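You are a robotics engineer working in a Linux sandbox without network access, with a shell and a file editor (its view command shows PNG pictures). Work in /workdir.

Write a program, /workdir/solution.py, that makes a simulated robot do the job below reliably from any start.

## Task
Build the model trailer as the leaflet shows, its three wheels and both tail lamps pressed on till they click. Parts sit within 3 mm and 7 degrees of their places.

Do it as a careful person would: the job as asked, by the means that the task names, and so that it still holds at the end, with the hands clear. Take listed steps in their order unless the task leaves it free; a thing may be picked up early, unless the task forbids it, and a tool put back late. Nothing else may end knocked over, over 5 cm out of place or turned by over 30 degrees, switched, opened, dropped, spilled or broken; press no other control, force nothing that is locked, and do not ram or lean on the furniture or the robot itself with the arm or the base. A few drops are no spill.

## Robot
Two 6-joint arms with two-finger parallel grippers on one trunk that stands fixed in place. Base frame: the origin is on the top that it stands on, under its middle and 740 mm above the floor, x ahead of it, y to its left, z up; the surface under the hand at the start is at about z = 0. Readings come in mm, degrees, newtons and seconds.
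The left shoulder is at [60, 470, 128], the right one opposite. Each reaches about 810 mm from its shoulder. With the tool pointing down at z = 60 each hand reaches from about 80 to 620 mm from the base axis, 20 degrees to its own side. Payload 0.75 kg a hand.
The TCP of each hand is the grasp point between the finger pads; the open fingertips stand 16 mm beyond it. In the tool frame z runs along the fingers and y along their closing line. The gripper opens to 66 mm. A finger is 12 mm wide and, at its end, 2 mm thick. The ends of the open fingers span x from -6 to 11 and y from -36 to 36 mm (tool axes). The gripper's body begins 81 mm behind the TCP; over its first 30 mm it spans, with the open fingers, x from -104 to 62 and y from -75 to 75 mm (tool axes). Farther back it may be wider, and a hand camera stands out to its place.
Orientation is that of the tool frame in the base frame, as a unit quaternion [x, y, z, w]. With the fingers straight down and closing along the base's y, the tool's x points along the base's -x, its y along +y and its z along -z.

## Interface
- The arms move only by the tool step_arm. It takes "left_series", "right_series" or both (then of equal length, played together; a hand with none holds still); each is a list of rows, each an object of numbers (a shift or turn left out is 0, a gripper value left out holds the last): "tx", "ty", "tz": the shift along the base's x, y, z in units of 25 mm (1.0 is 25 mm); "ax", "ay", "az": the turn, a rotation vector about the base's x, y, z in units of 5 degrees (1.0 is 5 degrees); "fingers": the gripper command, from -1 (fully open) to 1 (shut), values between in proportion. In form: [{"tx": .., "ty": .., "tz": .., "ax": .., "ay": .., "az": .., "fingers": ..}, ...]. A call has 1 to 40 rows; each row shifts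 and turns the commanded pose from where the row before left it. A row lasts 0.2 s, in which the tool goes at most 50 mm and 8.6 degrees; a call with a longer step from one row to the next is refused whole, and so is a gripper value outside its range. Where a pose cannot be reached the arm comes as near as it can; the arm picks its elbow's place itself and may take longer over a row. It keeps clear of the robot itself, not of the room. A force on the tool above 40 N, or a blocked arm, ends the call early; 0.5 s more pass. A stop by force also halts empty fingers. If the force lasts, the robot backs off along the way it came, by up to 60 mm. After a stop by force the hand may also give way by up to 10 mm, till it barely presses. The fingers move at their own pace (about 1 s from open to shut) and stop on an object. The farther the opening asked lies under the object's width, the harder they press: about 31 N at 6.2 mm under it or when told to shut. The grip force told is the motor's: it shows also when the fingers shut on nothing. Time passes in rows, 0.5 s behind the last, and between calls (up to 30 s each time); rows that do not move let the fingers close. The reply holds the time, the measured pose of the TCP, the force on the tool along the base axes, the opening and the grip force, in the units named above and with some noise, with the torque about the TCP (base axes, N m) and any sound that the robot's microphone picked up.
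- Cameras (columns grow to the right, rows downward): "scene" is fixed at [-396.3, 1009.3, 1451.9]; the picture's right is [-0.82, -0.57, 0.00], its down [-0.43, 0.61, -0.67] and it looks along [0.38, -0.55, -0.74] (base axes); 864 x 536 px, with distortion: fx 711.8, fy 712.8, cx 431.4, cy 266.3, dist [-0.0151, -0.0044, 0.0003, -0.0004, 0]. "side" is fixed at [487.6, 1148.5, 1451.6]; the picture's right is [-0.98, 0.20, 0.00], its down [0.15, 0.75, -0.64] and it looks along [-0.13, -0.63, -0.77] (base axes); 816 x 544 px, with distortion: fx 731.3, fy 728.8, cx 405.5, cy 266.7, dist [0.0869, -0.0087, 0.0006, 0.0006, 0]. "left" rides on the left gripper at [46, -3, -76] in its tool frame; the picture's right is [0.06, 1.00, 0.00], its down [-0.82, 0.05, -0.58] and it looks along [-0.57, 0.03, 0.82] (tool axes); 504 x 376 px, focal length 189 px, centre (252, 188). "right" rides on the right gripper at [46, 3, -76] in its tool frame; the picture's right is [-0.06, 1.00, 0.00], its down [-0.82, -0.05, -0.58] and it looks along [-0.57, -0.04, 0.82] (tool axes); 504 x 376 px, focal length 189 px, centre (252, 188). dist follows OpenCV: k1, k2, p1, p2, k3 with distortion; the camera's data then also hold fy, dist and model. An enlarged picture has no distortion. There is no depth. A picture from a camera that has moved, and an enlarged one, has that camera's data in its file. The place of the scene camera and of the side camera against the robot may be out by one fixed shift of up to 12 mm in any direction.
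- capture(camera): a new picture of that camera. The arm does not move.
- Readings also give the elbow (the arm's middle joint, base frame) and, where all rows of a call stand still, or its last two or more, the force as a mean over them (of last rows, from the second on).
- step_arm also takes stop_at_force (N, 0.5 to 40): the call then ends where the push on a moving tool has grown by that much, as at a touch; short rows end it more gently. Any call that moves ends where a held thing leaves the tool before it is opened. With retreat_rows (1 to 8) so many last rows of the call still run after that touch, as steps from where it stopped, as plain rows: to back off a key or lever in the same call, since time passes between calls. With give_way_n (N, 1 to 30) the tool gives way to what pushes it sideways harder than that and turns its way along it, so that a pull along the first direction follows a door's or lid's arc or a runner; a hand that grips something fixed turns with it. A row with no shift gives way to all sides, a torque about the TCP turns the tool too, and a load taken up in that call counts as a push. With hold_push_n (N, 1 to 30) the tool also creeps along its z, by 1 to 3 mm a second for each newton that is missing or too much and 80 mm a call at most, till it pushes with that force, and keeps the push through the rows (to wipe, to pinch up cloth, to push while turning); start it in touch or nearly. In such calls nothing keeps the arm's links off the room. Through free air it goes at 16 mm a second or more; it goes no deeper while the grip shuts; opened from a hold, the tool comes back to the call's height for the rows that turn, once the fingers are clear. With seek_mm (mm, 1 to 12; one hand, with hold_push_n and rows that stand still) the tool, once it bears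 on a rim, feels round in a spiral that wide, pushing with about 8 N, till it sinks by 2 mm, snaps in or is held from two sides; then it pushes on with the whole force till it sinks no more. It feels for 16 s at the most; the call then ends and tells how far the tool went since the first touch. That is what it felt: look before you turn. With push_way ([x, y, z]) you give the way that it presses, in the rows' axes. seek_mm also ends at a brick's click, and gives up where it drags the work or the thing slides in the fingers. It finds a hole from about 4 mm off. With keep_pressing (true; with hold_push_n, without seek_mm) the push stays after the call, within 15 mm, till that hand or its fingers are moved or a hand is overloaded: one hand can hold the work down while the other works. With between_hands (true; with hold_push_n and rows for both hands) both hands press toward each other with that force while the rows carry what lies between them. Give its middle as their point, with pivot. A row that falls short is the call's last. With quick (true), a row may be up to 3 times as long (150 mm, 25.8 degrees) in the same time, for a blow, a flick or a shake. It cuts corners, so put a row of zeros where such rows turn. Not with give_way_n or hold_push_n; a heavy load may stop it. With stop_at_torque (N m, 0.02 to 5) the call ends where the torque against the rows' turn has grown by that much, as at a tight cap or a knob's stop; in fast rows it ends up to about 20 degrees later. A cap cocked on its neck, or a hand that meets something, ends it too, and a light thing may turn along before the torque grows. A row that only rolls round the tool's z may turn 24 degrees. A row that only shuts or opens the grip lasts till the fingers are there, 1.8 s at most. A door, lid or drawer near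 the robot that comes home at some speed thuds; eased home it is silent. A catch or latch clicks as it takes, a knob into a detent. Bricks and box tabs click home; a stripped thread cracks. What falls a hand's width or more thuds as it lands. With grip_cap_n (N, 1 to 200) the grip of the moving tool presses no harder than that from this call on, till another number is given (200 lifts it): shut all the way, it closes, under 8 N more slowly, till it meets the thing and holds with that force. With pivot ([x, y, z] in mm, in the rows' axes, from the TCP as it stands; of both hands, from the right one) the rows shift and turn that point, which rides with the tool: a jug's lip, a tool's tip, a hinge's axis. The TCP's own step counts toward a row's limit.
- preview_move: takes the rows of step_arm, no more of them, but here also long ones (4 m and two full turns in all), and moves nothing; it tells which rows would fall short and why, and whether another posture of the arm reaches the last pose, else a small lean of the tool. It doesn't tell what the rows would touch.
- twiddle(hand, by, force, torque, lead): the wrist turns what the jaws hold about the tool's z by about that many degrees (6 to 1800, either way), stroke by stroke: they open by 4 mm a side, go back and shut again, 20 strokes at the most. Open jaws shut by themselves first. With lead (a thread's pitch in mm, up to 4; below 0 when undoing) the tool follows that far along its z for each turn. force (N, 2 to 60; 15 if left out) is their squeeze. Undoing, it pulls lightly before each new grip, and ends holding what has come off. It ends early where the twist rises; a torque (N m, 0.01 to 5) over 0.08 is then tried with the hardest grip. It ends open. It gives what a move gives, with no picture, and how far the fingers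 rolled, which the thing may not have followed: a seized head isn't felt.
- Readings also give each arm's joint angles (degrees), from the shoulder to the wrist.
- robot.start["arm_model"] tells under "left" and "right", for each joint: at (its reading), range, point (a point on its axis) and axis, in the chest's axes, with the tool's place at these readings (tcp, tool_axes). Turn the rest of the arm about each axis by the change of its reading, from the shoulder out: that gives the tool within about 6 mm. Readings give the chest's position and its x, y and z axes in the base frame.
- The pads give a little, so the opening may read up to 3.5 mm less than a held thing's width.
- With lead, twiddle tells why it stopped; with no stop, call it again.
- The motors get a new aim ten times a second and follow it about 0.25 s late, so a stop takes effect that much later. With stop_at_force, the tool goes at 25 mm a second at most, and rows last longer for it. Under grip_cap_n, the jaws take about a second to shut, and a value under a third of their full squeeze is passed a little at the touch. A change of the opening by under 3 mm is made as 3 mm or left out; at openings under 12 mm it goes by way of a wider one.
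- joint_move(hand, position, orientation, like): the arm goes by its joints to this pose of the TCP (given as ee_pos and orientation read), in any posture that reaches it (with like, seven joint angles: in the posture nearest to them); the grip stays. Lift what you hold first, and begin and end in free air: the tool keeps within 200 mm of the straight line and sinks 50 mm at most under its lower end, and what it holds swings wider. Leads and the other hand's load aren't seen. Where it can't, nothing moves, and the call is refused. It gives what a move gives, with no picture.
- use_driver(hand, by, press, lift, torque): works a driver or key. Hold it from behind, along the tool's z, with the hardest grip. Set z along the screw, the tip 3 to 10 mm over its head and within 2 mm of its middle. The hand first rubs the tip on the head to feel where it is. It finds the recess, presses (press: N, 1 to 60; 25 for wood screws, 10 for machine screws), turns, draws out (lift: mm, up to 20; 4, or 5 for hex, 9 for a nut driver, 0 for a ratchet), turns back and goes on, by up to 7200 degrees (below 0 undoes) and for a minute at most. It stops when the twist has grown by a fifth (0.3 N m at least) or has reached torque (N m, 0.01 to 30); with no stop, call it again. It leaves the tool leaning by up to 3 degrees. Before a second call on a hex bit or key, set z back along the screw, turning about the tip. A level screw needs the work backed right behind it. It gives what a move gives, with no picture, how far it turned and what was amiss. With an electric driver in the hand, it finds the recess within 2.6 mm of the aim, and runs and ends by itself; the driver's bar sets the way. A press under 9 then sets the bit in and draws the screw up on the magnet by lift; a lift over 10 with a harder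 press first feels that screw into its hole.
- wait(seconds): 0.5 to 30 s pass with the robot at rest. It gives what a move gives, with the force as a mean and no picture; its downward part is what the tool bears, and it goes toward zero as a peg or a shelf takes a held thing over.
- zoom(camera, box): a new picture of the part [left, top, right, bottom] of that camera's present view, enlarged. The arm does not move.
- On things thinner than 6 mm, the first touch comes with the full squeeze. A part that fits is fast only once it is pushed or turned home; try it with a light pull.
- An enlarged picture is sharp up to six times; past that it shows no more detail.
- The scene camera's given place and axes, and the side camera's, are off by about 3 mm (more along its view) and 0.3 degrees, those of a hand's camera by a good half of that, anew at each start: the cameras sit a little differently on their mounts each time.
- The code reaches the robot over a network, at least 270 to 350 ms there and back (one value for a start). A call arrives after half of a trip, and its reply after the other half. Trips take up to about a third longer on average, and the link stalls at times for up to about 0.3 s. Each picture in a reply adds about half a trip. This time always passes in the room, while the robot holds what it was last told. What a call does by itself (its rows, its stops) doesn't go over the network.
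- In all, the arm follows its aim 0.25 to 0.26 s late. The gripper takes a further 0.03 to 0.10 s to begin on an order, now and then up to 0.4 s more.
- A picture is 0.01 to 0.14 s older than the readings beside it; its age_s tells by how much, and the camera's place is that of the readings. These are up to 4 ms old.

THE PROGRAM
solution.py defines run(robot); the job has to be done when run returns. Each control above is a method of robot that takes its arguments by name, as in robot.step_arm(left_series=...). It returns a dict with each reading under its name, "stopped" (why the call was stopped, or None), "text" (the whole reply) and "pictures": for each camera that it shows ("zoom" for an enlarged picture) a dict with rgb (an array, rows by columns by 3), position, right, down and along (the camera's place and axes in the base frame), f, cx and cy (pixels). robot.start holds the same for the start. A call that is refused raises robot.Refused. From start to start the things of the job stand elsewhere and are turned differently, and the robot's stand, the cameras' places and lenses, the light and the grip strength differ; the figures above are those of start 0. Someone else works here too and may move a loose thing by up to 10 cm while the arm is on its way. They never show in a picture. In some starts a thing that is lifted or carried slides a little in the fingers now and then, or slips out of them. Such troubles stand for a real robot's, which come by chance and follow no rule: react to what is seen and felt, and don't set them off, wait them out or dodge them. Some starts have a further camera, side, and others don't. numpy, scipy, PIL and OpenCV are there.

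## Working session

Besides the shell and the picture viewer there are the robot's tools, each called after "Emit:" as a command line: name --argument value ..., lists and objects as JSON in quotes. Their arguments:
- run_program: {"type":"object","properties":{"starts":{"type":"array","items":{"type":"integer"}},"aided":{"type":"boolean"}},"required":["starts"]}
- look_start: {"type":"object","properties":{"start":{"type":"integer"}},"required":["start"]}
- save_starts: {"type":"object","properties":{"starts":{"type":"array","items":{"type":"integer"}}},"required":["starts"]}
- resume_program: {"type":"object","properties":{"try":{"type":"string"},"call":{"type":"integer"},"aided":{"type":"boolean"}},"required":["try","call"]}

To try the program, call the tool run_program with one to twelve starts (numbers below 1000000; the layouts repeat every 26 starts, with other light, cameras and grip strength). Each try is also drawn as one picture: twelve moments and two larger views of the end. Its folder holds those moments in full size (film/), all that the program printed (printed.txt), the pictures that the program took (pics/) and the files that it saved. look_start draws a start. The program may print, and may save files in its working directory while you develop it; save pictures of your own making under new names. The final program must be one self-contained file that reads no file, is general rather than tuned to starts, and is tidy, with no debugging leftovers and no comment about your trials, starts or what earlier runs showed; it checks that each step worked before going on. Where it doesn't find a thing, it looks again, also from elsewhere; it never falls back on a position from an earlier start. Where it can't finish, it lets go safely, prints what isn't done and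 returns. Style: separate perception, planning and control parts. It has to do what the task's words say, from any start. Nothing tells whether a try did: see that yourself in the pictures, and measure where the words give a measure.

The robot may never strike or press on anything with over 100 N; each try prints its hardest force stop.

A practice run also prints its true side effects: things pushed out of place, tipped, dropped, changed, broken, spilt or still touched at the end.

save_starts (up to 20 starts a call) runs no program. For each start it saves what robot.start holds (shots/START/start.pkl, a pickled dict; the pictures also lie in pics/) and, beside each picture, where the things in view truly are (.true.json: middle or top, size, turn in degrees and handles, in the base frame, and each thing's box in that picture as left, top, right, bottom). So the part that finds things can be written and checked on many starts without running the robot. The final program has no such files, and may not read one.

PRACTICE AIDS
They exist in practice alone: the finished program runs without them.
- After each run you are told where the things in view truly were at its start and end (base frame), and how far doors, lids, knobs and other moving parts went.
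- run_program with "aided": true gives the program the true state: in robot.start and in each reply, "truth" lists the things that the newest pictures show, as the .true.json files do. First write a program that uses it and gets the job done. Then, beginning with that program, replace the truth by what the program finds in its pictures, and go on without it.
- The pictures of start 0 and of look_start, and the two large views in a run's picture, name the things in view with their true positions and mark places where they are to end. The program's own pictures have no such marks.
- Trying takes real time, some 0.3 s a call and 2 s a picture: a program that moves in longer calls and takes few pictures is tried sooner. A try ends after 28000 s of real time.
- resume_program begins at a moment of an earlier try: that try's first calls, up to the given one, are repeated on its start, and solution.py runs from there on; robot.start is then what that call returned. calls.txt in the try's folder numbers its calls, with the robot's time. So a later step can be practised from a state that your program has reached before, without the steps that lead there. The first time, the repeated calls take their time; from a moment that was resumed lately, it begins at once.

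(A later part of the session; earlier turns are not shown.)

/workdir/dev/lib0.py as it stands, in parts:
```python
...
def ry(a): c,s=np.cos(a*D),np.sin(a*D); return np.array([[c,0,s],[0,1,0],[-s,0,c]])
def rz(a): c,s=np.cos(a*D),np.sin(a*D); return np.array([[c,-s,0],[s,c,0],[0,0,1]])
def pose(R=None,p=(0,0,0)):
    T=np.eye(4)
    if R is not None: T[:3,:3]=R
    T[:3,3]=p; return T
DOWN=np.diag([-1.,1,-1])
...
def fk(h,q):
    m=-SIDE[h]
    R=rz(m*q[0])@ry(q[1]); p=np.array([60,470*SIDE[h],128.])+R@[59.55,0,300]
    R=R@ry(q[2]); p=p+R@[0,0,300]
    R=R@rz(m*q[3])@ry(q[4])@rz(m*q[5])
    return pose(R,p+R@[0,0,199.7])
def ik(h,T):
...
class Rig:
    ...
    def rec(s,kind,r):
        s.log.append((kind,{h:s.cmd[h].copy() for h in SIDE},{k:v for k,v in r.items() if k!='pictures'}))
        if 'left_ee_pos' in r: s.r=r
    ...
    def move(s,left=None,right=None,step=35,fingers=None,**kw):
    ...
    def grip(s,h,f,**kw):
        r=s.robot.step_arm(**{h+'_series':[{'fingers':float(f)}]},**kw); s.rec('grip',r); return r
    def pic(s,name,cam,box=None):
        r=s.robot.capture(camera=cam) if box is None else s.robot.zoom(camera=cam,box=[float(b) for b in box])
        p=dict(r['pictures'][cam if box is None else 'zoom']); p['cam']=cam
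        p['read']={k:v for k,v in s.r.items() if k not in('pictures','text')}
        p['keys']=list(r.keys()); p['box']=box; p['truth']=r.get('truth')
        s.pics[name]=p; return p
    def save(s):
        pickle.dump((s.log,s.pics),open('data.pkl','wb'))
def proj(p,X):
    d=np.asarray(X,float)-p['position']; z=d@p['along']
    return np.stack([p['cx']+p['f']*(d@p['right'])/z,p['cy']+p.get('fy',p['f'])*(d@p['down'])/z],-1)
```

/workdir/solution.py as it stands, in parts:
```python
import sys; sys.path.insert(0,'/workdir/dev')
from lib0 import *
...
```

Emit:
run_program --starts '[3,4,19,8]' --aided true

```text
start 3: the program ran to its end; ended at 13 s after 14 calls; force stops 0; side effects: none; picture: runs/004_start3/film.png
truly, at the start (base frame, mm): trailer chassis middle [347.0, -32.0, 46.0], turned 33.0 degrees; trailer mudguard middle [350.0, 322.0, 15.0], turned -90.0 degrees; long side board middle [420.0, 300.0, 22.0], turned -90.0 degrees; short end board middle [420.0, 174.0, 22.0], turned -90.0 degrees; jerry can middle [266.0, -283.0, 26.0], turned -91.0 degrees; trailer mudguard middle [205.0, 283.0, 13.0], turned -156.0 degrees; long side board middle [480.0, 300.0, 22.0], turned -90.0 degrees; short end board middle [480.0, 174.0, 22.0], turned -90.0 degrees; jerry can middle [199.0, -277.0, 7.0], turned 100.0 degrees; model gas bottle middle [195.0, -307.0, 19.0], turned 84.0 degrees; model tool chest middle [330.0, -314.0, 18.0], turned -91.0 degrees; roof rack middle [439.0, -386.0, 21.0], turned -91.0 degrees; roof tent case middle [329.0, -434.0, 16.0], turned -91.0 degrees; trailer wheel middle [286.0, 343.0, 32.0], turned -90.0 degrees; trailer wheel middle [286.0, 258.0, 32.0], turned -90.0 degrees; trailer wheel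 middle [286.0, 173.0, 32.0], turned -90.0 degrees
truly, at the end (base frame, mm): trailer chassis middle [347.0, -32.0, 46.0], turned 33.0 degrees; trailer mudguard middle [350.0, 322.0, 15.0], turned -90.0 degrees; long side board middle [420.0, 300.0, 22.0], turned -90.0 degrees; short end board middle [420.0, 174.0, 22.0], turned -90.0 degrees; jerry can middle [266.0, -283.0, 26.0], turned -91.0 degrees; trailer mudguard middle [205.0, 283.0, 13.0], turned -156.0 degrees; long side board middle [480.0, 300.0, 22.0], turned -90.0 degrees; short end board middle [480.0, 174.0, 22.0], turned -90.0 degrees; jerry can middle [199.0, -277.0, 7.0], turned 100.0 degrees; model gas bottle middle [195.0, -307.0, 19.0], turned 84.0 degrees; model tool chest middle [330.0, -314.0, 18.0], turned -91.0 degrees; roof rack middle [439.0, -386.0, 21.0], turned -91.0 degrees; roof tent case middle [329.0, -434.0, 16.0], turned -91.0 degrees; trailer wheel middle [286.0, 343.0, 32.0], turned -90.0 degrees; trailer wheel middle [286.0, 258.0, 32.0], turned -90.0 degrees; trailer wheel middle [286.0, 173.0, 32.0], turned -90.0 degrees
begin 1798071045.9744542
t 1798071065.7981656 2.5
['stopped', 'text', 'taken', 'truth', 'pictures']
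{'f': 377.5, 'cx': 252.0, 'cy': 376.0} (376, 504, 3)
end 1798071071.3175857

start 4: the program ran to its end; ended at 13 s after 14 calls; force stops 0; side effects: none; picture: runs/004_start4/film.png
truly, at the start (base frame, mm): trailer chassis middle [339.0, 1.0, 46.0], turned -91.0 degrees; trailer mudguard middle [300.0, 372.0, 15.0], turned -90.0 degrees; long side board middle [370.0, 350.0, 22.0], turned -90.0 degrees; short end board middle [370.0, 224.0, 22.0], turned -90.0 degrees; jerry can middle [220.0, -230.0, 26.0], turned -90.0 degrees; trailer mudguard middle [153.0, 237.0, 13.0], turned -33.0 degrees; long side board middle [430.0, 350.0, 22.0], turned -90.0 degrees; short end board middle [430.0, 224.0, 22.0], turned -90.0 degrees; jerry can middle [167.0, -208.0, 20.0], turned 121.0 degrees; model gas bottle middle [220.0, -332.0, 25.0], turned -90.0 degrees; model tool chest middle [285.0, -260.0, 18.0], turned -90.0 degrees; roof rack middle [395.0, -330.0, 21.0], turned -90.0 degrees; roof tent case middle [285.0, -380.0, 16.0], turned -90.0 degrees; trailer wheel middle [235.0, 393.0, 32.0], turned -90.0 degrees; trailer wheel middle [235.0, 308.0, 32.0], turned -90.0 degrees; trailer wheel middle [235.0, 223.0, 32.0], turned -90.0 degrees
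truly, at the end (base frame, mm): trailer chassis middle [339.0, 1.0, 46.0], turned -91.0 degrees; trailer mudguard middle [300.0, 372.0, 15.0], turned -90.0 degrees; long side board middle [370.0, 350.0, 22.0], turned -90.0 degrees; short end board middle [370.0, 224.0, 22.0], turned -90.0 degrees; jerry can middle [220.0, -230.0, 26.0], turned -90.0 degrees; trailer mudguard middle [153.0, 237.0, 13.0], turned -33.0 degrees; long side board middle [430.0, 350.0, 22.0], turned -90.0 degrees; short end board middle [430.0, 224.0, 22.0], turned -90.0 degrees; jerry can middle [167.0, -208.0, 20.0], turned 121.0 degrees; model gas bottle middle [220.0, -332.0, 25.0], turned -90.0 degrees; model tool chest middle [285.0, -260.0, 18.0], turned -90.0 degrees; roof rack middle [395.0, -330.0, 21.0], turned -90.0 degrees; roof tent case middle [285.0, -380.0, 16.0], turned -90.0 degrees; trailer wheel middle [235.0, 393.0, 32.0], turned -90.0 degrees; trailer wheel middle [235.0, 308.0, 32.0], turned -90.0 degrees; trailer wheel middle [235.0, 223.0, 32.0], turned -90.0 degrees
begin 1798071047.634281
t 1798071067.3338215 2.6
['stopped', 'text', 'taken', 'truth', 'pictures']
{'f': 377.5, 'cx': 252.0, 'cy': 376.0} (376, 504, 3)
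end 1798071074.7181401

start 19: the program ran to its end; ended at 12 s after 14 calls; force stops 0; side effects: none; picture: runs/004_start19/film.png
truly, at the start (base frame, mm): trailer chassis middle [310.0, -1.0, 46.0], turned -124.0 degrees; trailer mudguard middle [300.0, 372.0, 15.0], turned -90.0 degrees; long side board middle [370.0, 350.0, 22.0], turned -90.0 degrees; short end board middle [370.0, 224.0, 22.0], turned -90.0 degrees; jerry can middle [267.0, -210.0, 26.0], turned 141.0 degrees; trailer mudguard middle [300.0, 248.0, 15.0], turned -90.0 degrees; long side board middle [430.0, 350.0, 22.0], turned -90.0 degrees; short end board middle [430.0, 224.0, 22.0], turned -90.0 degrees; jerry can middle [224.0, -287.0, 26.0], turned -86.0 degrees; model gas bottle middle [150.0, -238.0, 19.0], turned -136.0 degrees; model tool chest middle [287.0, -262.0, 18.0], turned -86.0 degrees; roof rack middle [402.0, -324.0, 21.0], turned -86.0 degrees; roof tent case middle [295.0, -382.0, 16.0], turned -86.0 degrees; trailer wheel middle [236.0, 393.0, 32.0], turned -90.0 degrees; trailer wheel middle [236.0, 308.0, 32.0], turned -90.0 degrees; trailer wheel middle [236.0, 223.0, 32.0], turned -90.0 degrees
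truly, at the end (base frame, mm): trailer chassis middle [310.0, -1.0, 46.0], turned -124.0 degrees; trailer mudguard middle [300.0, 372.0, 15.0], turned -90.0 degrees; long side board middle [370.0, 350.0, 22.0], turned -90.0 degrees; short end board middle [370.0, 224.0, 22.0], turned -90.0 degrees; jerry can middle [267.0, -210.0, 26.0], turned 141.0 degrees; trailer mudguard middle [300.0, 248.0, 15.0], turned -90.0 degrees; long side board middle [430.0, 350.0, 22.0], turned -90.0 degrees; short end board middle [430.0, 224.0, 22.0], turned -90.0 degrees; jerry can middle [224.0, -287.0, 26.0], turned -86.0 degrees; model gas bottle middle [150.0, -238.0, 19.0], turned -136.0 degrees; model tool chest middle [287.0, -262.0, 18.0], turned -86.0 degrees; roof rack middle [402.0, -324.0, 21.0], turned -86.0 degrees; roof tent case middle [295.0, -382.0, 16.0], turned -86.0 degrees; trailer wheel middle [236.0, 393.0, 32.0], turned -90.0 degrees; trailer wheel middle [236.0, 308.0, 32.0], turned -90.0 degrees; trailer wheel middle [236.0, 223.0, 32.0], turned -90.0 degrees
begin 1798071046.2107067
t 1798071065.5117393 2.4
['stopped', 'text', 'taken', 'truth', 'pictures']
{'f': 377.5, 'cx': 252.0, 'cy': 376.0} (376, 504, 3)
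end 1798071071.018802

start 8: the program ran to its end; ended at 12 s after 14 calls; force stops 0; side effects: none; picture: runs/004_start8/film.png
truly, at the start (base frame, mm): trailer chassis middle [243.0, -38.0, 46.0], turned 168.0 degrees; trailer mudguard middle [250.0, 322.0, 15.0], turned -90.0 degrees; long side board middle [320.0, 300.0, 22.0], turned -90.0 degrees; short end board middle [320.0, 174.0, 22.0], turned -90.0 degrees; jerry can middle [128.0, -268.0, 7.0], turned 31.0 degrees; trailer mudguard middle [112.0, 224.0, 13.0], turned 36.0 degrees; long side board middle [380.0, 300.0, 22.0], turned -90.0 degrees; short end board middle [380.0, 174.0, 22.0], turned -90.0 degrees; jerry can middle [105.0, -326.0, 20.0], turned 177.0 degrees; model gas bottle middle [190.0, -384.0, 25.0], turned -89.0 degrees; model tool chest middle [254.0, -311.0, 18.0], turned -89.0 degrees; roof rack middle [365.0, -379.0, 21.0], turned -89.0 degrees; roof tent case middle [256.0, -431.0, 16.0], turned -89.0 degrees; trailer wheel middle [185.0, 343.0, 32.0], turned -90.0 degrees; trailer wheel middle [185.0, 258.0, 32.0], turned -90.0 degrees; trailer wheel middle [185.0, 173.0, 32.0], turned -90.0 degrees
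truly, at the end (base frame, mm): trailer chassis middle [243.0, -38.0, 46.0], turned 168.0 degrees; trailer mudguard middle [250.0, 322.0, 15.0], turned -90.0 degrees; long side board middle [320.0, 300.0, 22.0], turned -90.0 degrees; short end board middle [320.0, 174.0, 22.0], turned -90.0 degrees; jerry can middle [128.0, -268.0, 7.0], turned 31.0 degrees; trailer mudguard middle [112.0, 224.0, 13.0], turned 36.0 degrees; long side board middle [380.0, 300.0, 22.0], turned -90.0 degrees; short end board middle [380.0, 174.0, 22.0], turned -90.0 degrees; jerry can middle [105.0, -326.0, 20.0], turned 177.0 degrees; model gas bottle middle [190.0, -384.0, 25.0], turned -89.0 degrees; model tool chest middle [254.0, -311.0, 18.0], turned -89.0 degrees; roof rack middle [365.0, -379.0, 21.0], turned -89.0 degrees; roof tent case middle [256.0, -431.0, 16.0], turned -89.0 degrees; trailer wheel middle [185.0, 258.0, 32.0], turned -90.0 degrees; trailer wheel middle [185.0, 173.0, 32.0], turned -90.0 degrees; tail lamp middle [191.0, -437.0, 13.0], turned -89.0 degrees
begin 1798071046.7771618
t 1798071065.8232927 2.6
['stopped', 'text', 'taken', 'truth', 'pictures']
{'f': 377.5, 'cx': 252.0, 'cy': 376.0} (376, 504, 3)
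end 1798071071.5784717
```

```bash
cd /workdir && cat > dev/view.py <<'E'
import sys,pickle,numpy as np,cv2
def load(run): return pickle.load(open(f'/workdir/runs/{run}/data.pkl','rb'))
def bright(im,g=0.65): return (255*(im/255.)**g).astype(np.uint8)
def sheet(ims,out,cols=2,w=None,labels=None):
    if w: ims=[cv2.resize(i,(w,int(i.shape[0]*w/i.shape[1])),interpolation=cv2.INTER_AREA if w<i.shape[1] else cv2.INTER_CUBIC) for i in ims]
    H=max(i.shape[0] for i in ims); W=max(i.shape[1] for i in ims); rows=-(-len(ims)//cols)
    S=np.zeros((rows*H,cols*W,3),np.uint8)
    for k,i in enumerate(ims):
        y,x=k//cols*H,k%cols*W; S[y:y+i.shape[0],x:x+i.shape[1]]=i
        if labels: cv2.putText(S,str(labels[k]),(x+4,y+14),0,0.5,(255,255,0),1)
    cv2.imwrite(out,S[...,::-1])
if __name__=='__main__':
    ims=[];L=[]
    for a in sys.argv[2:]:
        r,n=a.split(':'); P=load(r)[1]
        for k in n.split(','): ims.append(bright(P[k]['rgb'])); L.append(k)
    sheet(ims,'/tmp/v.png',int(sys.argv[1]),labels=L)
E
python3 dev/view.py 2 004_start3:scenechA,scenechB,r0,r0z 004_start4:sidechA,sidechB
```

```text
(no output)
```

View /tmp/v.png

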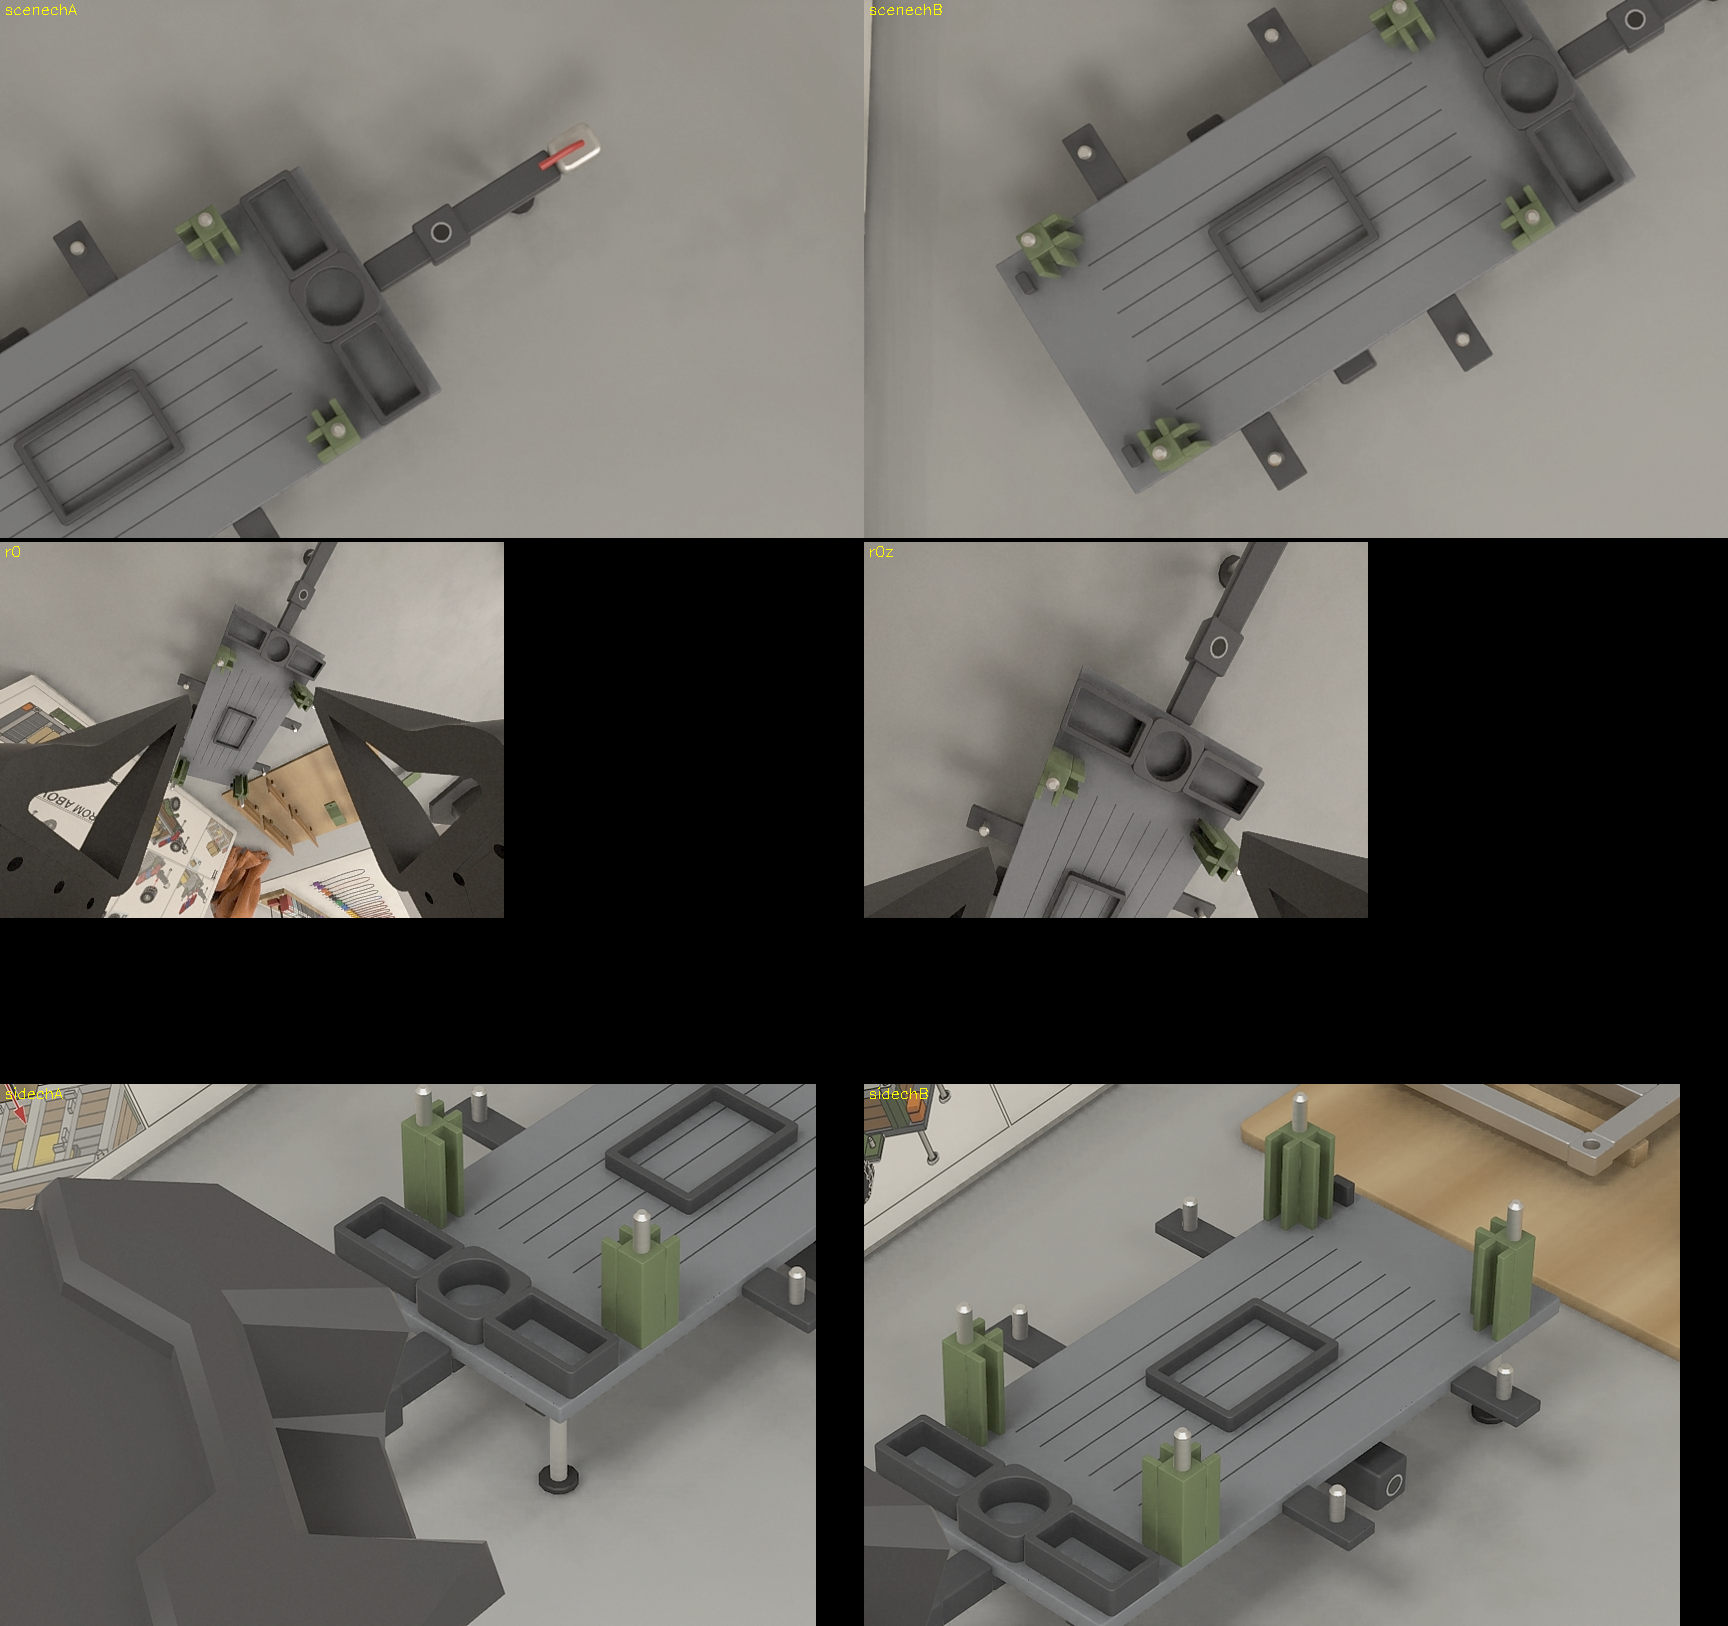

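```bash
cd /workdir && cat > dev/meas.py <<'E'
import sys; sys.path.insert(0,'/workdir/dev')
from lib0 import *; from view import *
def ray(p,u):
    d=p['along']+p['right']*(u[0]-p['cx'])/p['f']+p['down']*(u[1]-p['cy'])/p['f']; return d
def onz(p,u,z):
    d=ray(p,u); return p['position']+d*(z-p['position'][2])/d[2]
def ortho(p,o,ex,ey,xr,yr,s=5,grid=10):
    xs=np.arange(xr[0],xr[1],1/s); ys=np.arange(yr[1],yr[0],-1/s)
    X=np.array(o)+xs[None,:,None]*np.array(ex)+ys[:,None,None]*np.array(ey)
    u=(proj(p,X)-0.5).astype(np.float32)
    im=bright(cv2.remap(p['rgb'],u[...,0],u[...,1],cv2.INTER_CUBIC)); ov=im.copy()
    for x in range(int(np.ceil(xr[0]/grid))*grid,int(xr[1]),grid):
        c=int(round((x-xr[0])*s)); cv2.line(ov,(c,0),(c,im.shape[0]),(0,255,255),1)
    for y in range(int(np.ceil(yr[0]/grid))*grid,int(yr[1]),grid):
        c=int(round((yr[1]-y)*s)); cv2.line(ov,(0,c),(im.shape[1],c),(0,255,255),1)
    im=cv2.addWeighted(im,0.8,ov,0.2,0)
    for x in range(int(np.ceil(xr[0]/grid))*grid,int(xr[1]),grid): cv2.putText(im,str(x),(int((x-xr[0])*s)+1,10),0,0.35,(0,0,255),1)
    for y in range(int(np.ceil(yr[0]/grid))*grid,int(yr[1]),grid): cv2.putText(im,str(y),(0,int((yr[1]-y)*s)-1),0,0.35,(0,0,255),1)
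    return im
E
python3 - <<'E'
import sys; sys.path.insert(0,'/workdir/dev')
from meas import *
P=load('004_start3')[1]
p=P['scenechB']
pins=[(1028-864,240),(1160-864,453),(1532-864,217),(1399-864,7)]
X=np.array([onz(p,u,91) for u in pins]); print(X, np.linalg.norm(X[0]-X[1]),np.linalg.norm(X[1]-X[2]))
o=X.mean(0); ex=(X[0]+X[1]-X[2]-X[3]); ex/=np.linalg.norm(ex); ey=np.cross([0,0,1],ex); print(o,np.degrees(np.arctan2(ex[1],ex[0])))
o[2]=46
a=ortho(P['scenechA'],o,ex,ey,(-220,-70),(-80,80));b=ortho(p,o,ex,ey,(-70,100),(-80,80))
cv2.imwrite('/tmp/v.png',np.hstack([a,b])[...,::-1])
# heights from start 4 side
p=load('004_start4')[1]['sidechB']
pins=[(1300-864,1097-1084),(1515-864,1204-1084),(1182-864,1433-1084),(964-864,1307-1084)]
X=np.array([onz(p,u,91) for u in pins]); print(X, np.linalg.norm(X[0]-X[1]),np.linalg.norm(X[1]-X[2]))
o=X.mean(0); ex=(X[0]+X[1]-X[2]-X[3]); ex/=np.linalg.norm(ex); ey=np.cross([0,0,1],ex); o[2]=0
print(ey)
a=ortho(p,o-48*ey,ex,[0,0,1],(-130,100),(0,100),s=7)
b=ortho(p,o-54*ey,ex,[0,0,1],(-130,100),(10,50),s=7)
c=ortho(p,o-63*ey,ex,[0,0,1],(-130,100),(25,65),s=7)
cv2.imwrite('/tmp/v2.png',np.vstack([a,b,c])[...,::-1])
E
```

```text
[[492.31180263  -1.48226261  91.        ]
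 [445.76282754  70.93801834  91.        ]
 [319.7032758   -9.50684993  91.        ]
 [366.04637399 -82.04844458  91.        ]] 86.09009336591588 149.54058785184202
[405.95606999  -5.52488469  91.        ] 32.54234768133534
[[ 380.68256824 -131.17972681   91.        ]
 [ 294.71398888 -130.42136739   91.        ]
 [ 296.20312506   20.32179818   91.        ]
 [ 382.48041323   19.18301978   91.        ]] 85.97192417387602 150.75052070253977
[ 0.99994042 -0.01091571  0.        ]
```

View /tmp/v.png

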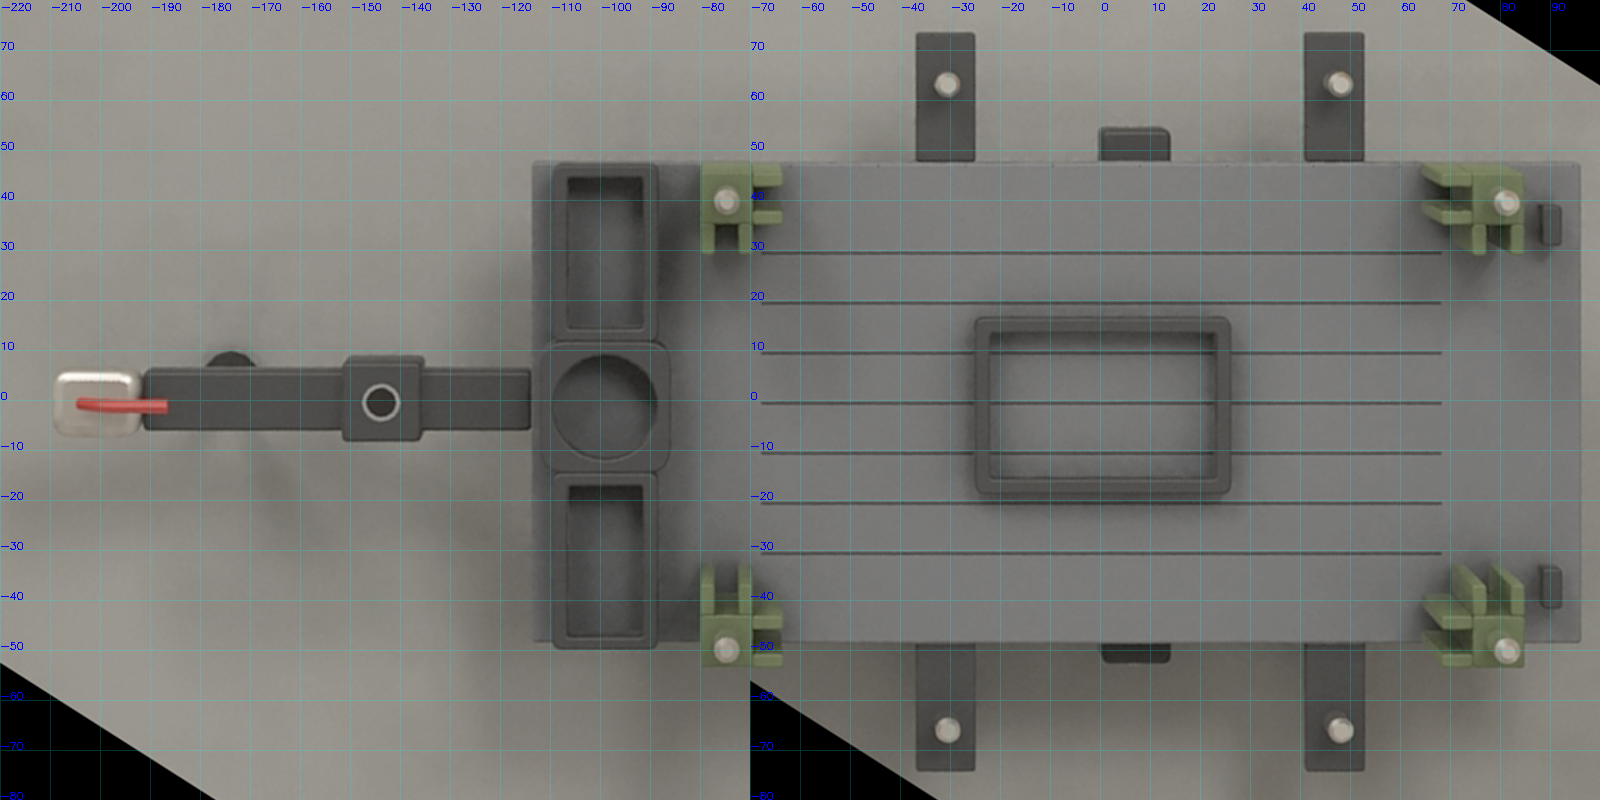

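View /tmp/v2.png

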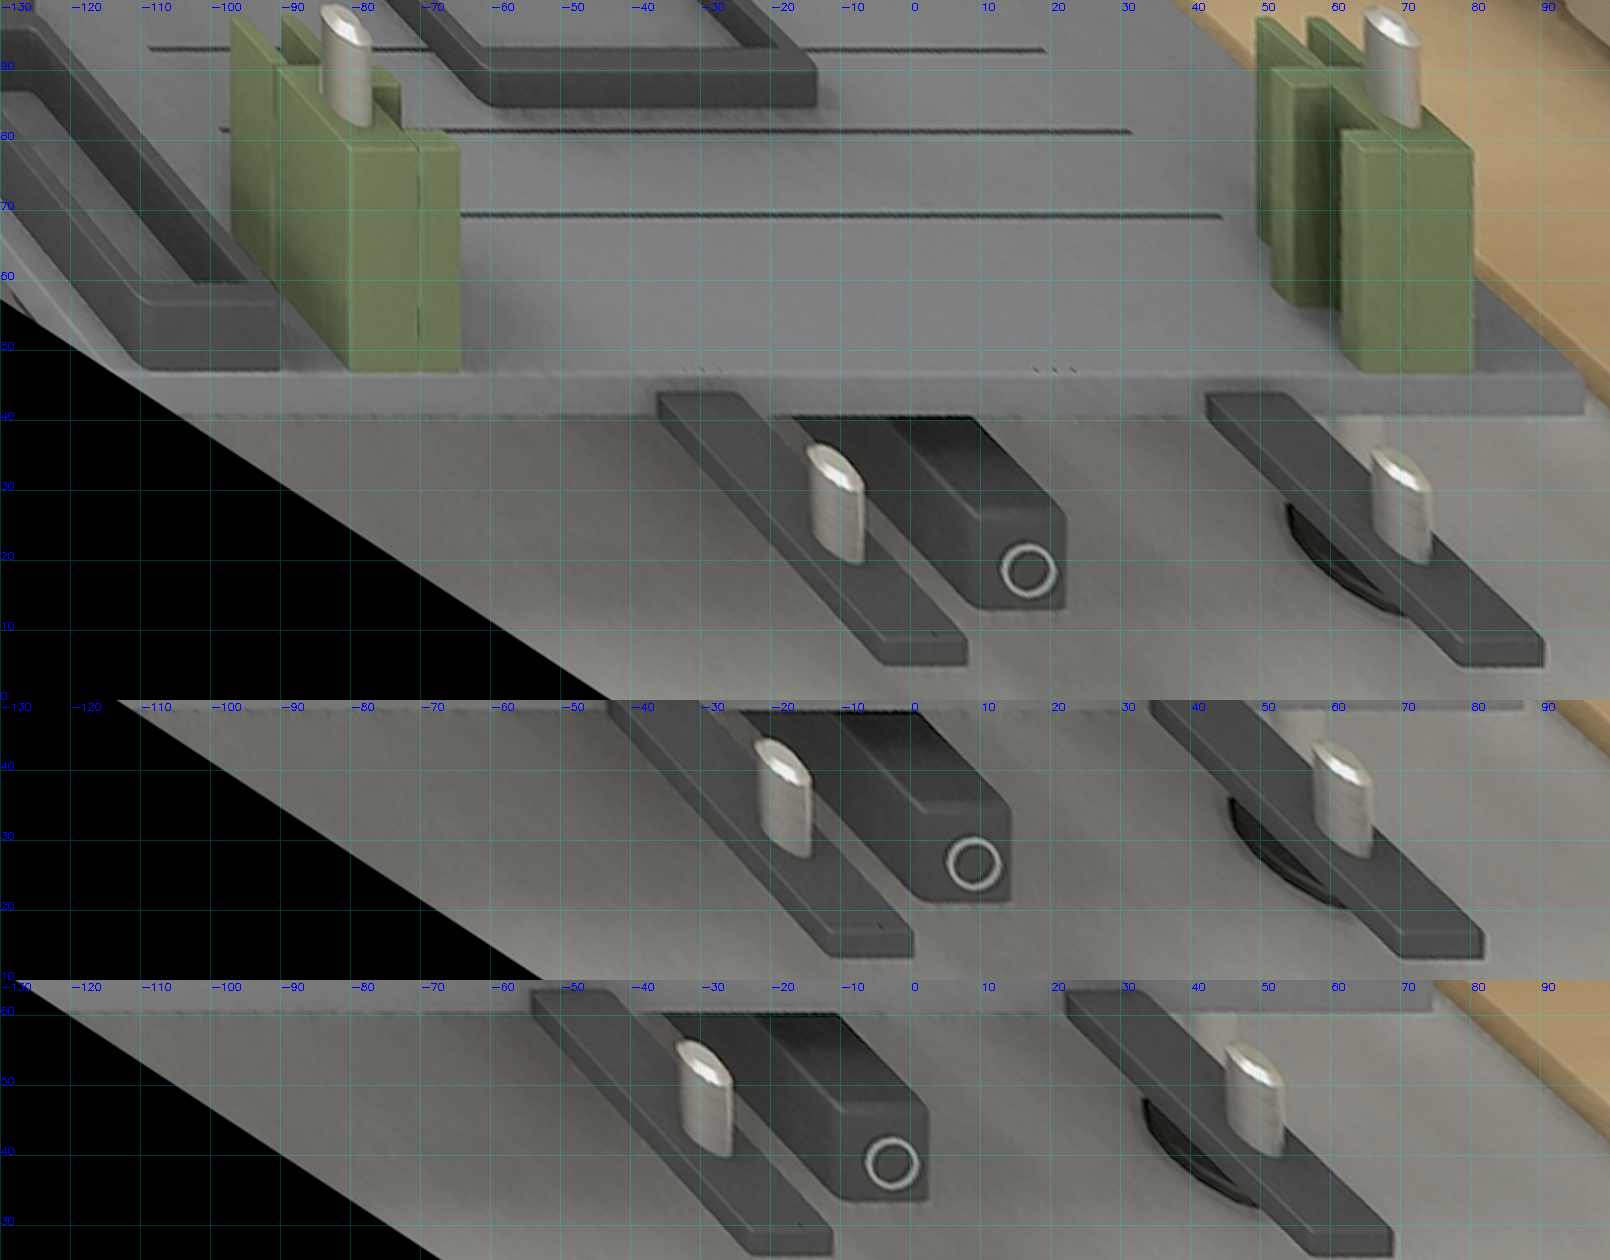

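```bash
cd /workdir && python3 dev/view.py 2 004_start3:scenerack,scenewheel 004_start4:siderack,sidesmall 004_start8:sidewheel,sidesmall
```

```text
(no output)
```

View /tmp/v.png

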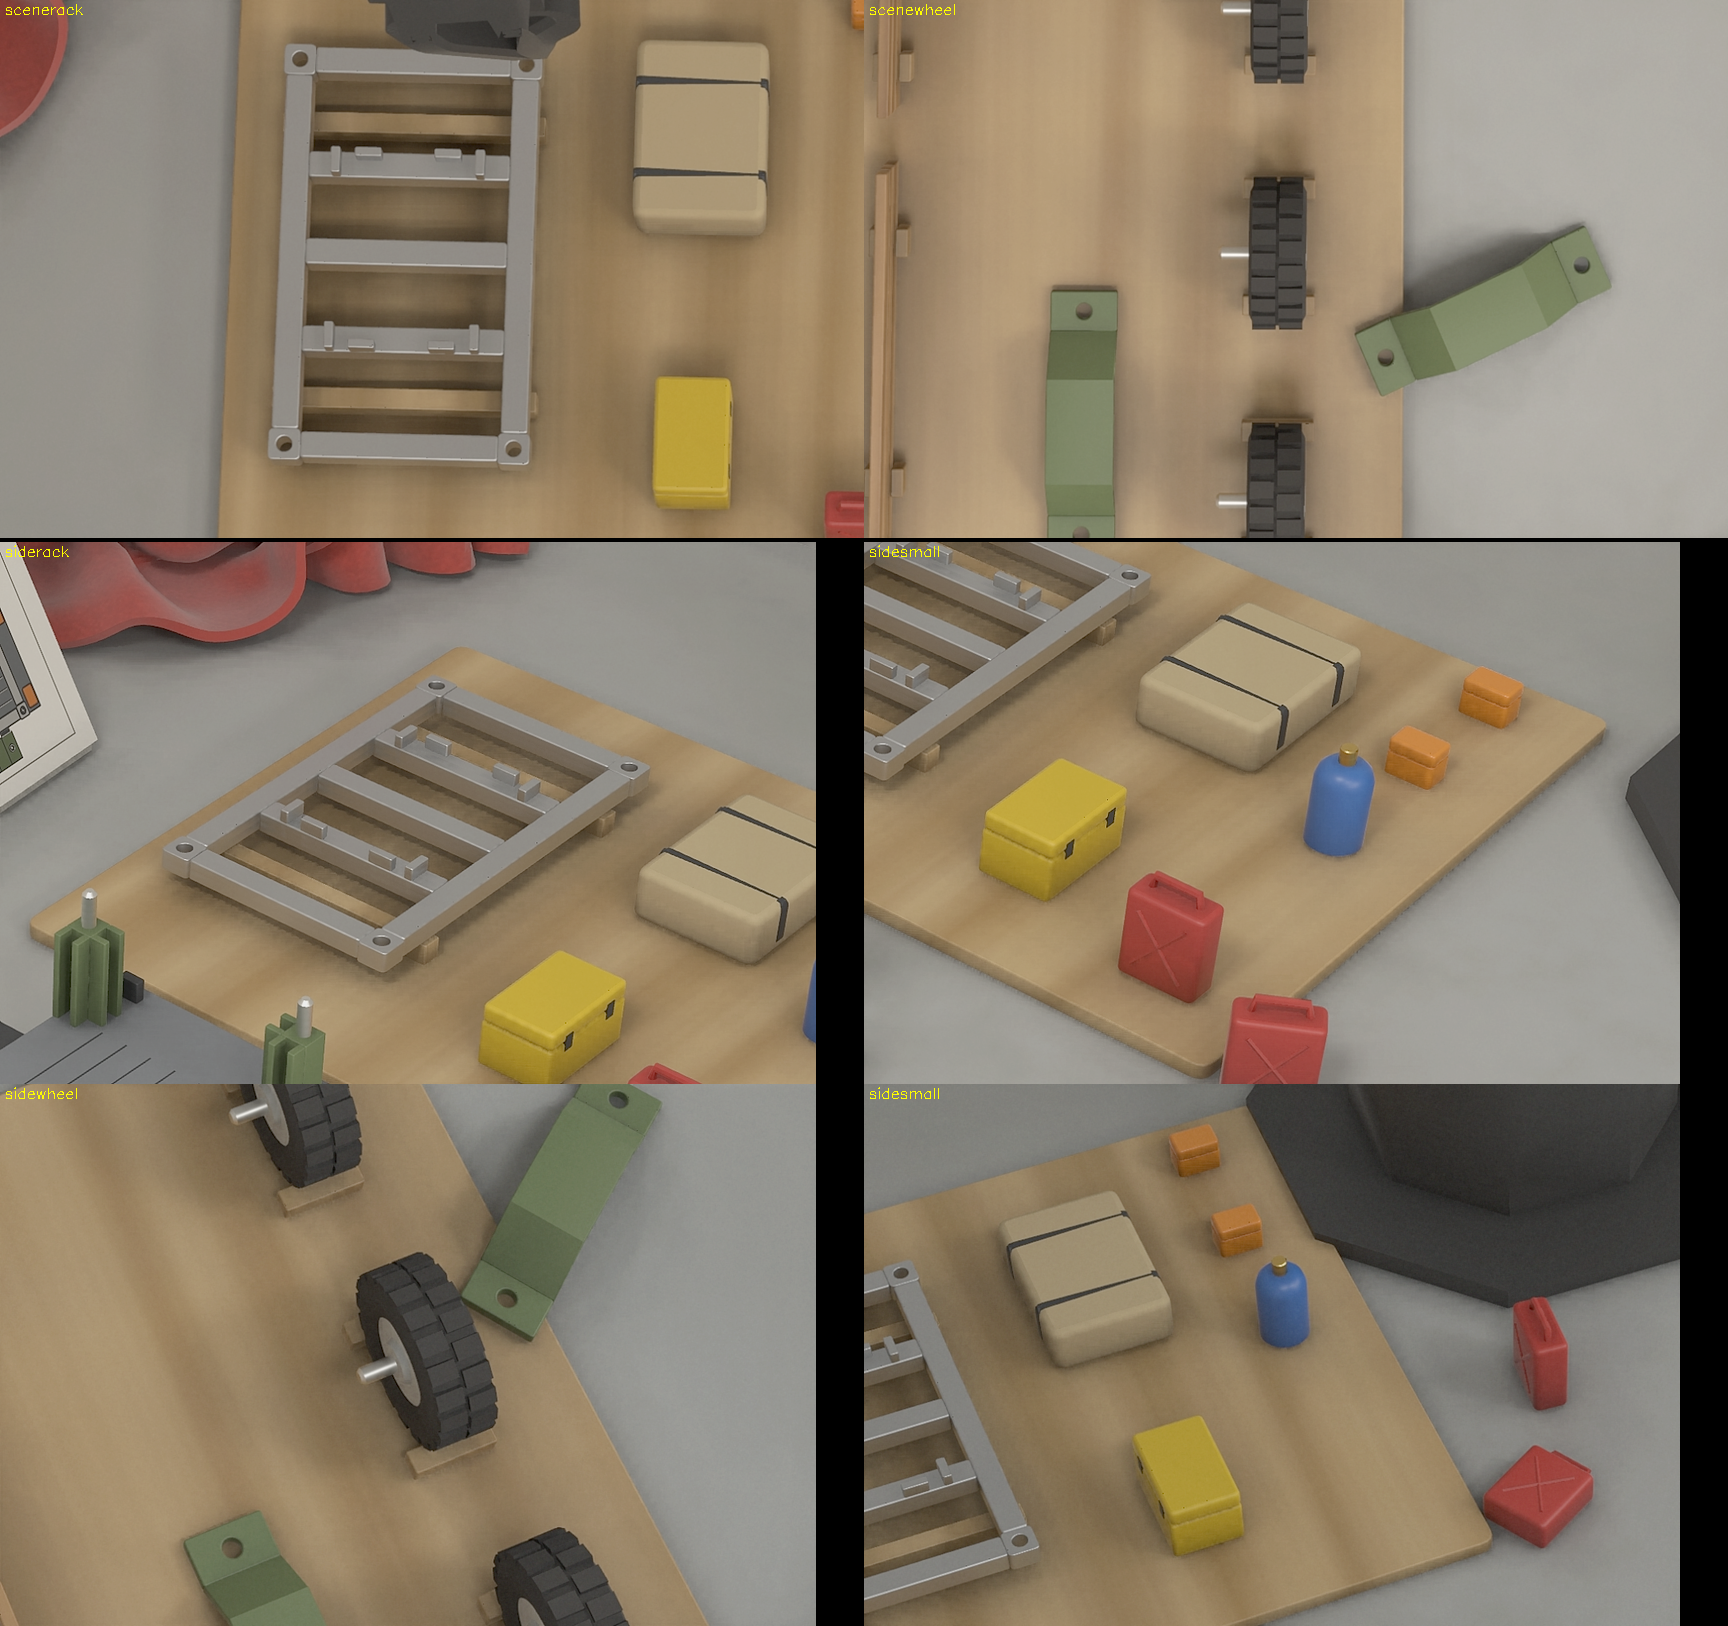

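```bash
cd /workdir && python3 - <<'E'
import sys; sys.path.insert(0,'/workdir/dev')
from meas import *
P=load('004_start3')[1]
p=P['scenerack']
pins=[(300,59),(527,64),(513,448),(284,443)]
X=np.array([onz(p,u,22) for u in pins]); print(X, np.linalg.norm(X[0]-X[1]),np.linalg.norm(X[1]-X[2]))
o=X.mean(0); ex=(X[0]+X[1]-X[2]-X[3]); ex/=np.linalg.norm(ex); ey=np.cross([0,0,1],ex)
a=ortho(p,o,ex,ey,(-90,90),(-55,55))
p=P['scenewheel']
o=onz(p,(1084-864,311),9)+[0,39,0]
b=ortho(p,o,[0,-1,0],[1,0,0],(-40,100),(-90,20))
cv2.imwrite('/tmp/v2.png',np.hstack([a,b])[...,::-1])
for r in ['004_start8']:
    L,P=load(r)
    for k,p in P.items():
        for t in p['truth'] or []:
            if 'lamp' in t['name']: print(k,t)
E
cat > solution.py <<'E'
import sys; sys.path.insert(0,'/workdir/dev')
from lib0 import *
def run(robot):
    g=Rig(robot); s=robot.start
    # gripper seen from above by the scene camera
    P=s['pictures']['scene']; H,W=P['rgb'].shape[:2]
    def shot(n,X,z=6):
        u=proj(P,X); g.pic(n,'scene',[u[0]-W/z/2,u[1]-H/z/2,u[0]+W/z/2,u[1]+H/z/2])
    a=np.degrees(np.arctan2(57-470,269-60))
    X=np.array([269,57,420.])
    R0=rz(a)@ry(95)
    X=X+R0[:,2]*40
    g.move(left=pose(rz(a)@DOWN,[269,57,300]))
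    g.move(left=pose(R0,X)); shot('f_open',X-R0[:,2]*60,2.6)
    g.grip('left',1); shot('f_shut',X-R0[:,2]*25,6)
    g.move(left=pose(R0@rz(90),X)); shot('f_side',X-R0[:,2]*60,2.6); shot('f_side6',X-R0[:,2]*25,6)
    g.move(left=pose(rz(a)@DOWN,[269,57,250]))
    g.pic('lshut','left'); g.pic('lshutz','left',[168,90,336,215])
    for f in (0.5,0,-0.5,-1):
        r=g.grip('left',f); print(f,r['left_finger_gap'],r['left_gripper_force'],r['time'])
    # joint-space probes
    q0=ik('left',pose(rz(a)@DOWN,[280,20,170])); g.move(left=fk('left',q0)); g.log.append(('mark',None,None))
    for k in range(2):
        for d in list(np.arange(0.25,3.01,0.25))+list(np.arange(2.75,-0.01,-0.25)):
            g.move(left=fk('left',q0+d*np.array([1,-1,1,1,1,1])*(1 if k==0 else -1)))
    g.log.append(('mark',None,None))
    rng=np.random.default_rng(0)
    for i in range(30):
        g.move(left=fk('left',q0+rng.uniform(-2.5,2.5,6)))
        if i%3==0: g.rec('wait',robot.wait(seconds=1.5))
    g.save()
E
```

```text
[[ 490.9379066  -469.02992841   22.        ]
 [ 404.42633581 -467.11226526   22.        ]
 [ 407.7613973  -316.58657059   22.        ]
 [ 493.86732869 -318.45172769   22.        ]] 86.53282216725924 150.56263609741316
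```

View /tmp/v2.png

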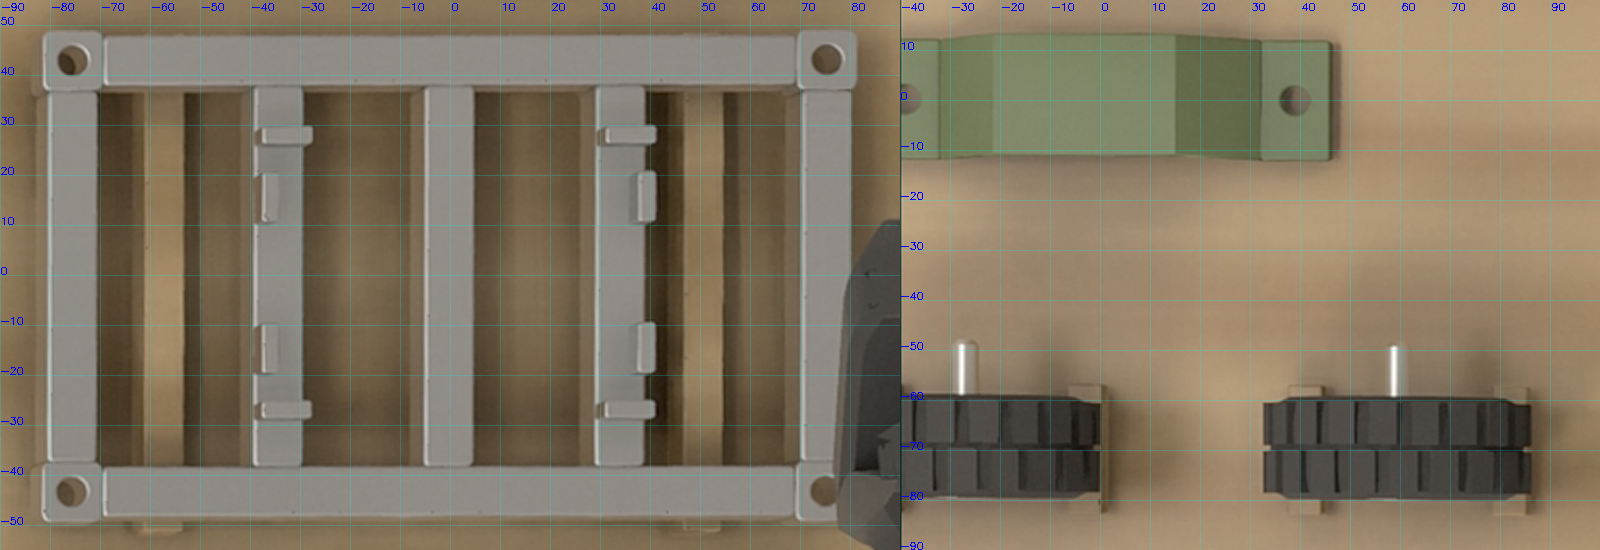

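Emit:
run_program --starts '[3]' --aided true

```text
start 3: the program ran to its end; ended at 142 s after 104 calls; force stops 0; side effects: none; picture: runs/005_start3/film.png
truly, at the start (base frame, mm): trailer chassis middle [347.0, -32.0, 46.0], turned 33.0 degrees; trailer mudguard middle [350.0, 322.0, 15.0], turned -90.0 degrees; long side board middle [420.0, 300.0, 22.0], turned -90.0 degrees; short end board middle [420.0, 174.0, 22.0], turned -90.0 degrees; jerry can middle [266.0, -283.0, 26.0], turned -91.0 degrees; trailer mudguard middle [205.0, 283.0, 13.0], turned -156.0 degrees; long side board middle [480.0, 300.0, 22.0], turned -90.0 degrees; short end board middle [480.0, 174.0, 22.0], turned -90.0 degrees; jerry can middle [199.0, -277.0, 7.0], turned 100.0 degrees; model gas bottle middle [195.0, -307.0, 19.0], turned 84.0 degrees; model tool chest middle [330.0, -314.0, 18.0], turned -91.0 degrees; roof rack middle [439.0, -386.0, 21.0], turned -91.0 degrees; roof tent case middle [329.0, -434.0, 16.0], turned -91.0 degrees; trailer wheel middle [286.0, 343.0, 32.0], turned -90.0 degrees; trailer wheel middle [286.0, 258.0, 32.0], turned -90.0 degrees; trailer wheel middle [286.0, 173.0, 32.0], turned -90.0 degrees
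truly, at the end (base frame, mm): trailer chassis middle [347.0, -32.0, 46.0], turned 33.0 degrees; trailer mudguard middle [350.0, 322.0, 15.0], turned -90.0 degrees; long side board middle [420.0, 300.0, 22.0], turned -90.0 degrees; short end board middle [420.0, 174.0, 22.0], turned -90.0 degrees; jerry can middle [266.0, -283.0, 26.0], turned -91.0 degrees; trailer mudguard middle [205.0, 283.0, 13.0], turned -156.0 degrees; long side board middle [480.0, 300.0, 22.0], turned -90.0 degrees; short end board middle [480.0, 174.0, 22.0], turned -90.0 degrees; jerry can middle [199.0, -277.0, 7.0], turned 100.0 degrees; model gas bottle middle [195.0, -307.0, 19.0], turned 84.0 degrees; model tool chest middle [330.0, -314.0, 18.0], turned -91.0 degrees; roof rack middle [439.0, -386.0, 21.0], turned -91.0 degrees; roof tent case middle [329.0, -434.0, 16.0], turned -91.0 degrees; trailer wheel middle [286.0, 343.0, 32.0], turned -90.0 degrees; trailer wheel middle [286.0, 258.0, 32.0], turned -90.0 degrees; trailer wheel middle [286.0, 173.0, 32.0], turned -90.0 degrees
0.5 16.0 0.1 22.3
0 33.0 0.0 23.6
-0.5 49.0 0.0 24.9
-1 66.0 0.1 26.2
```

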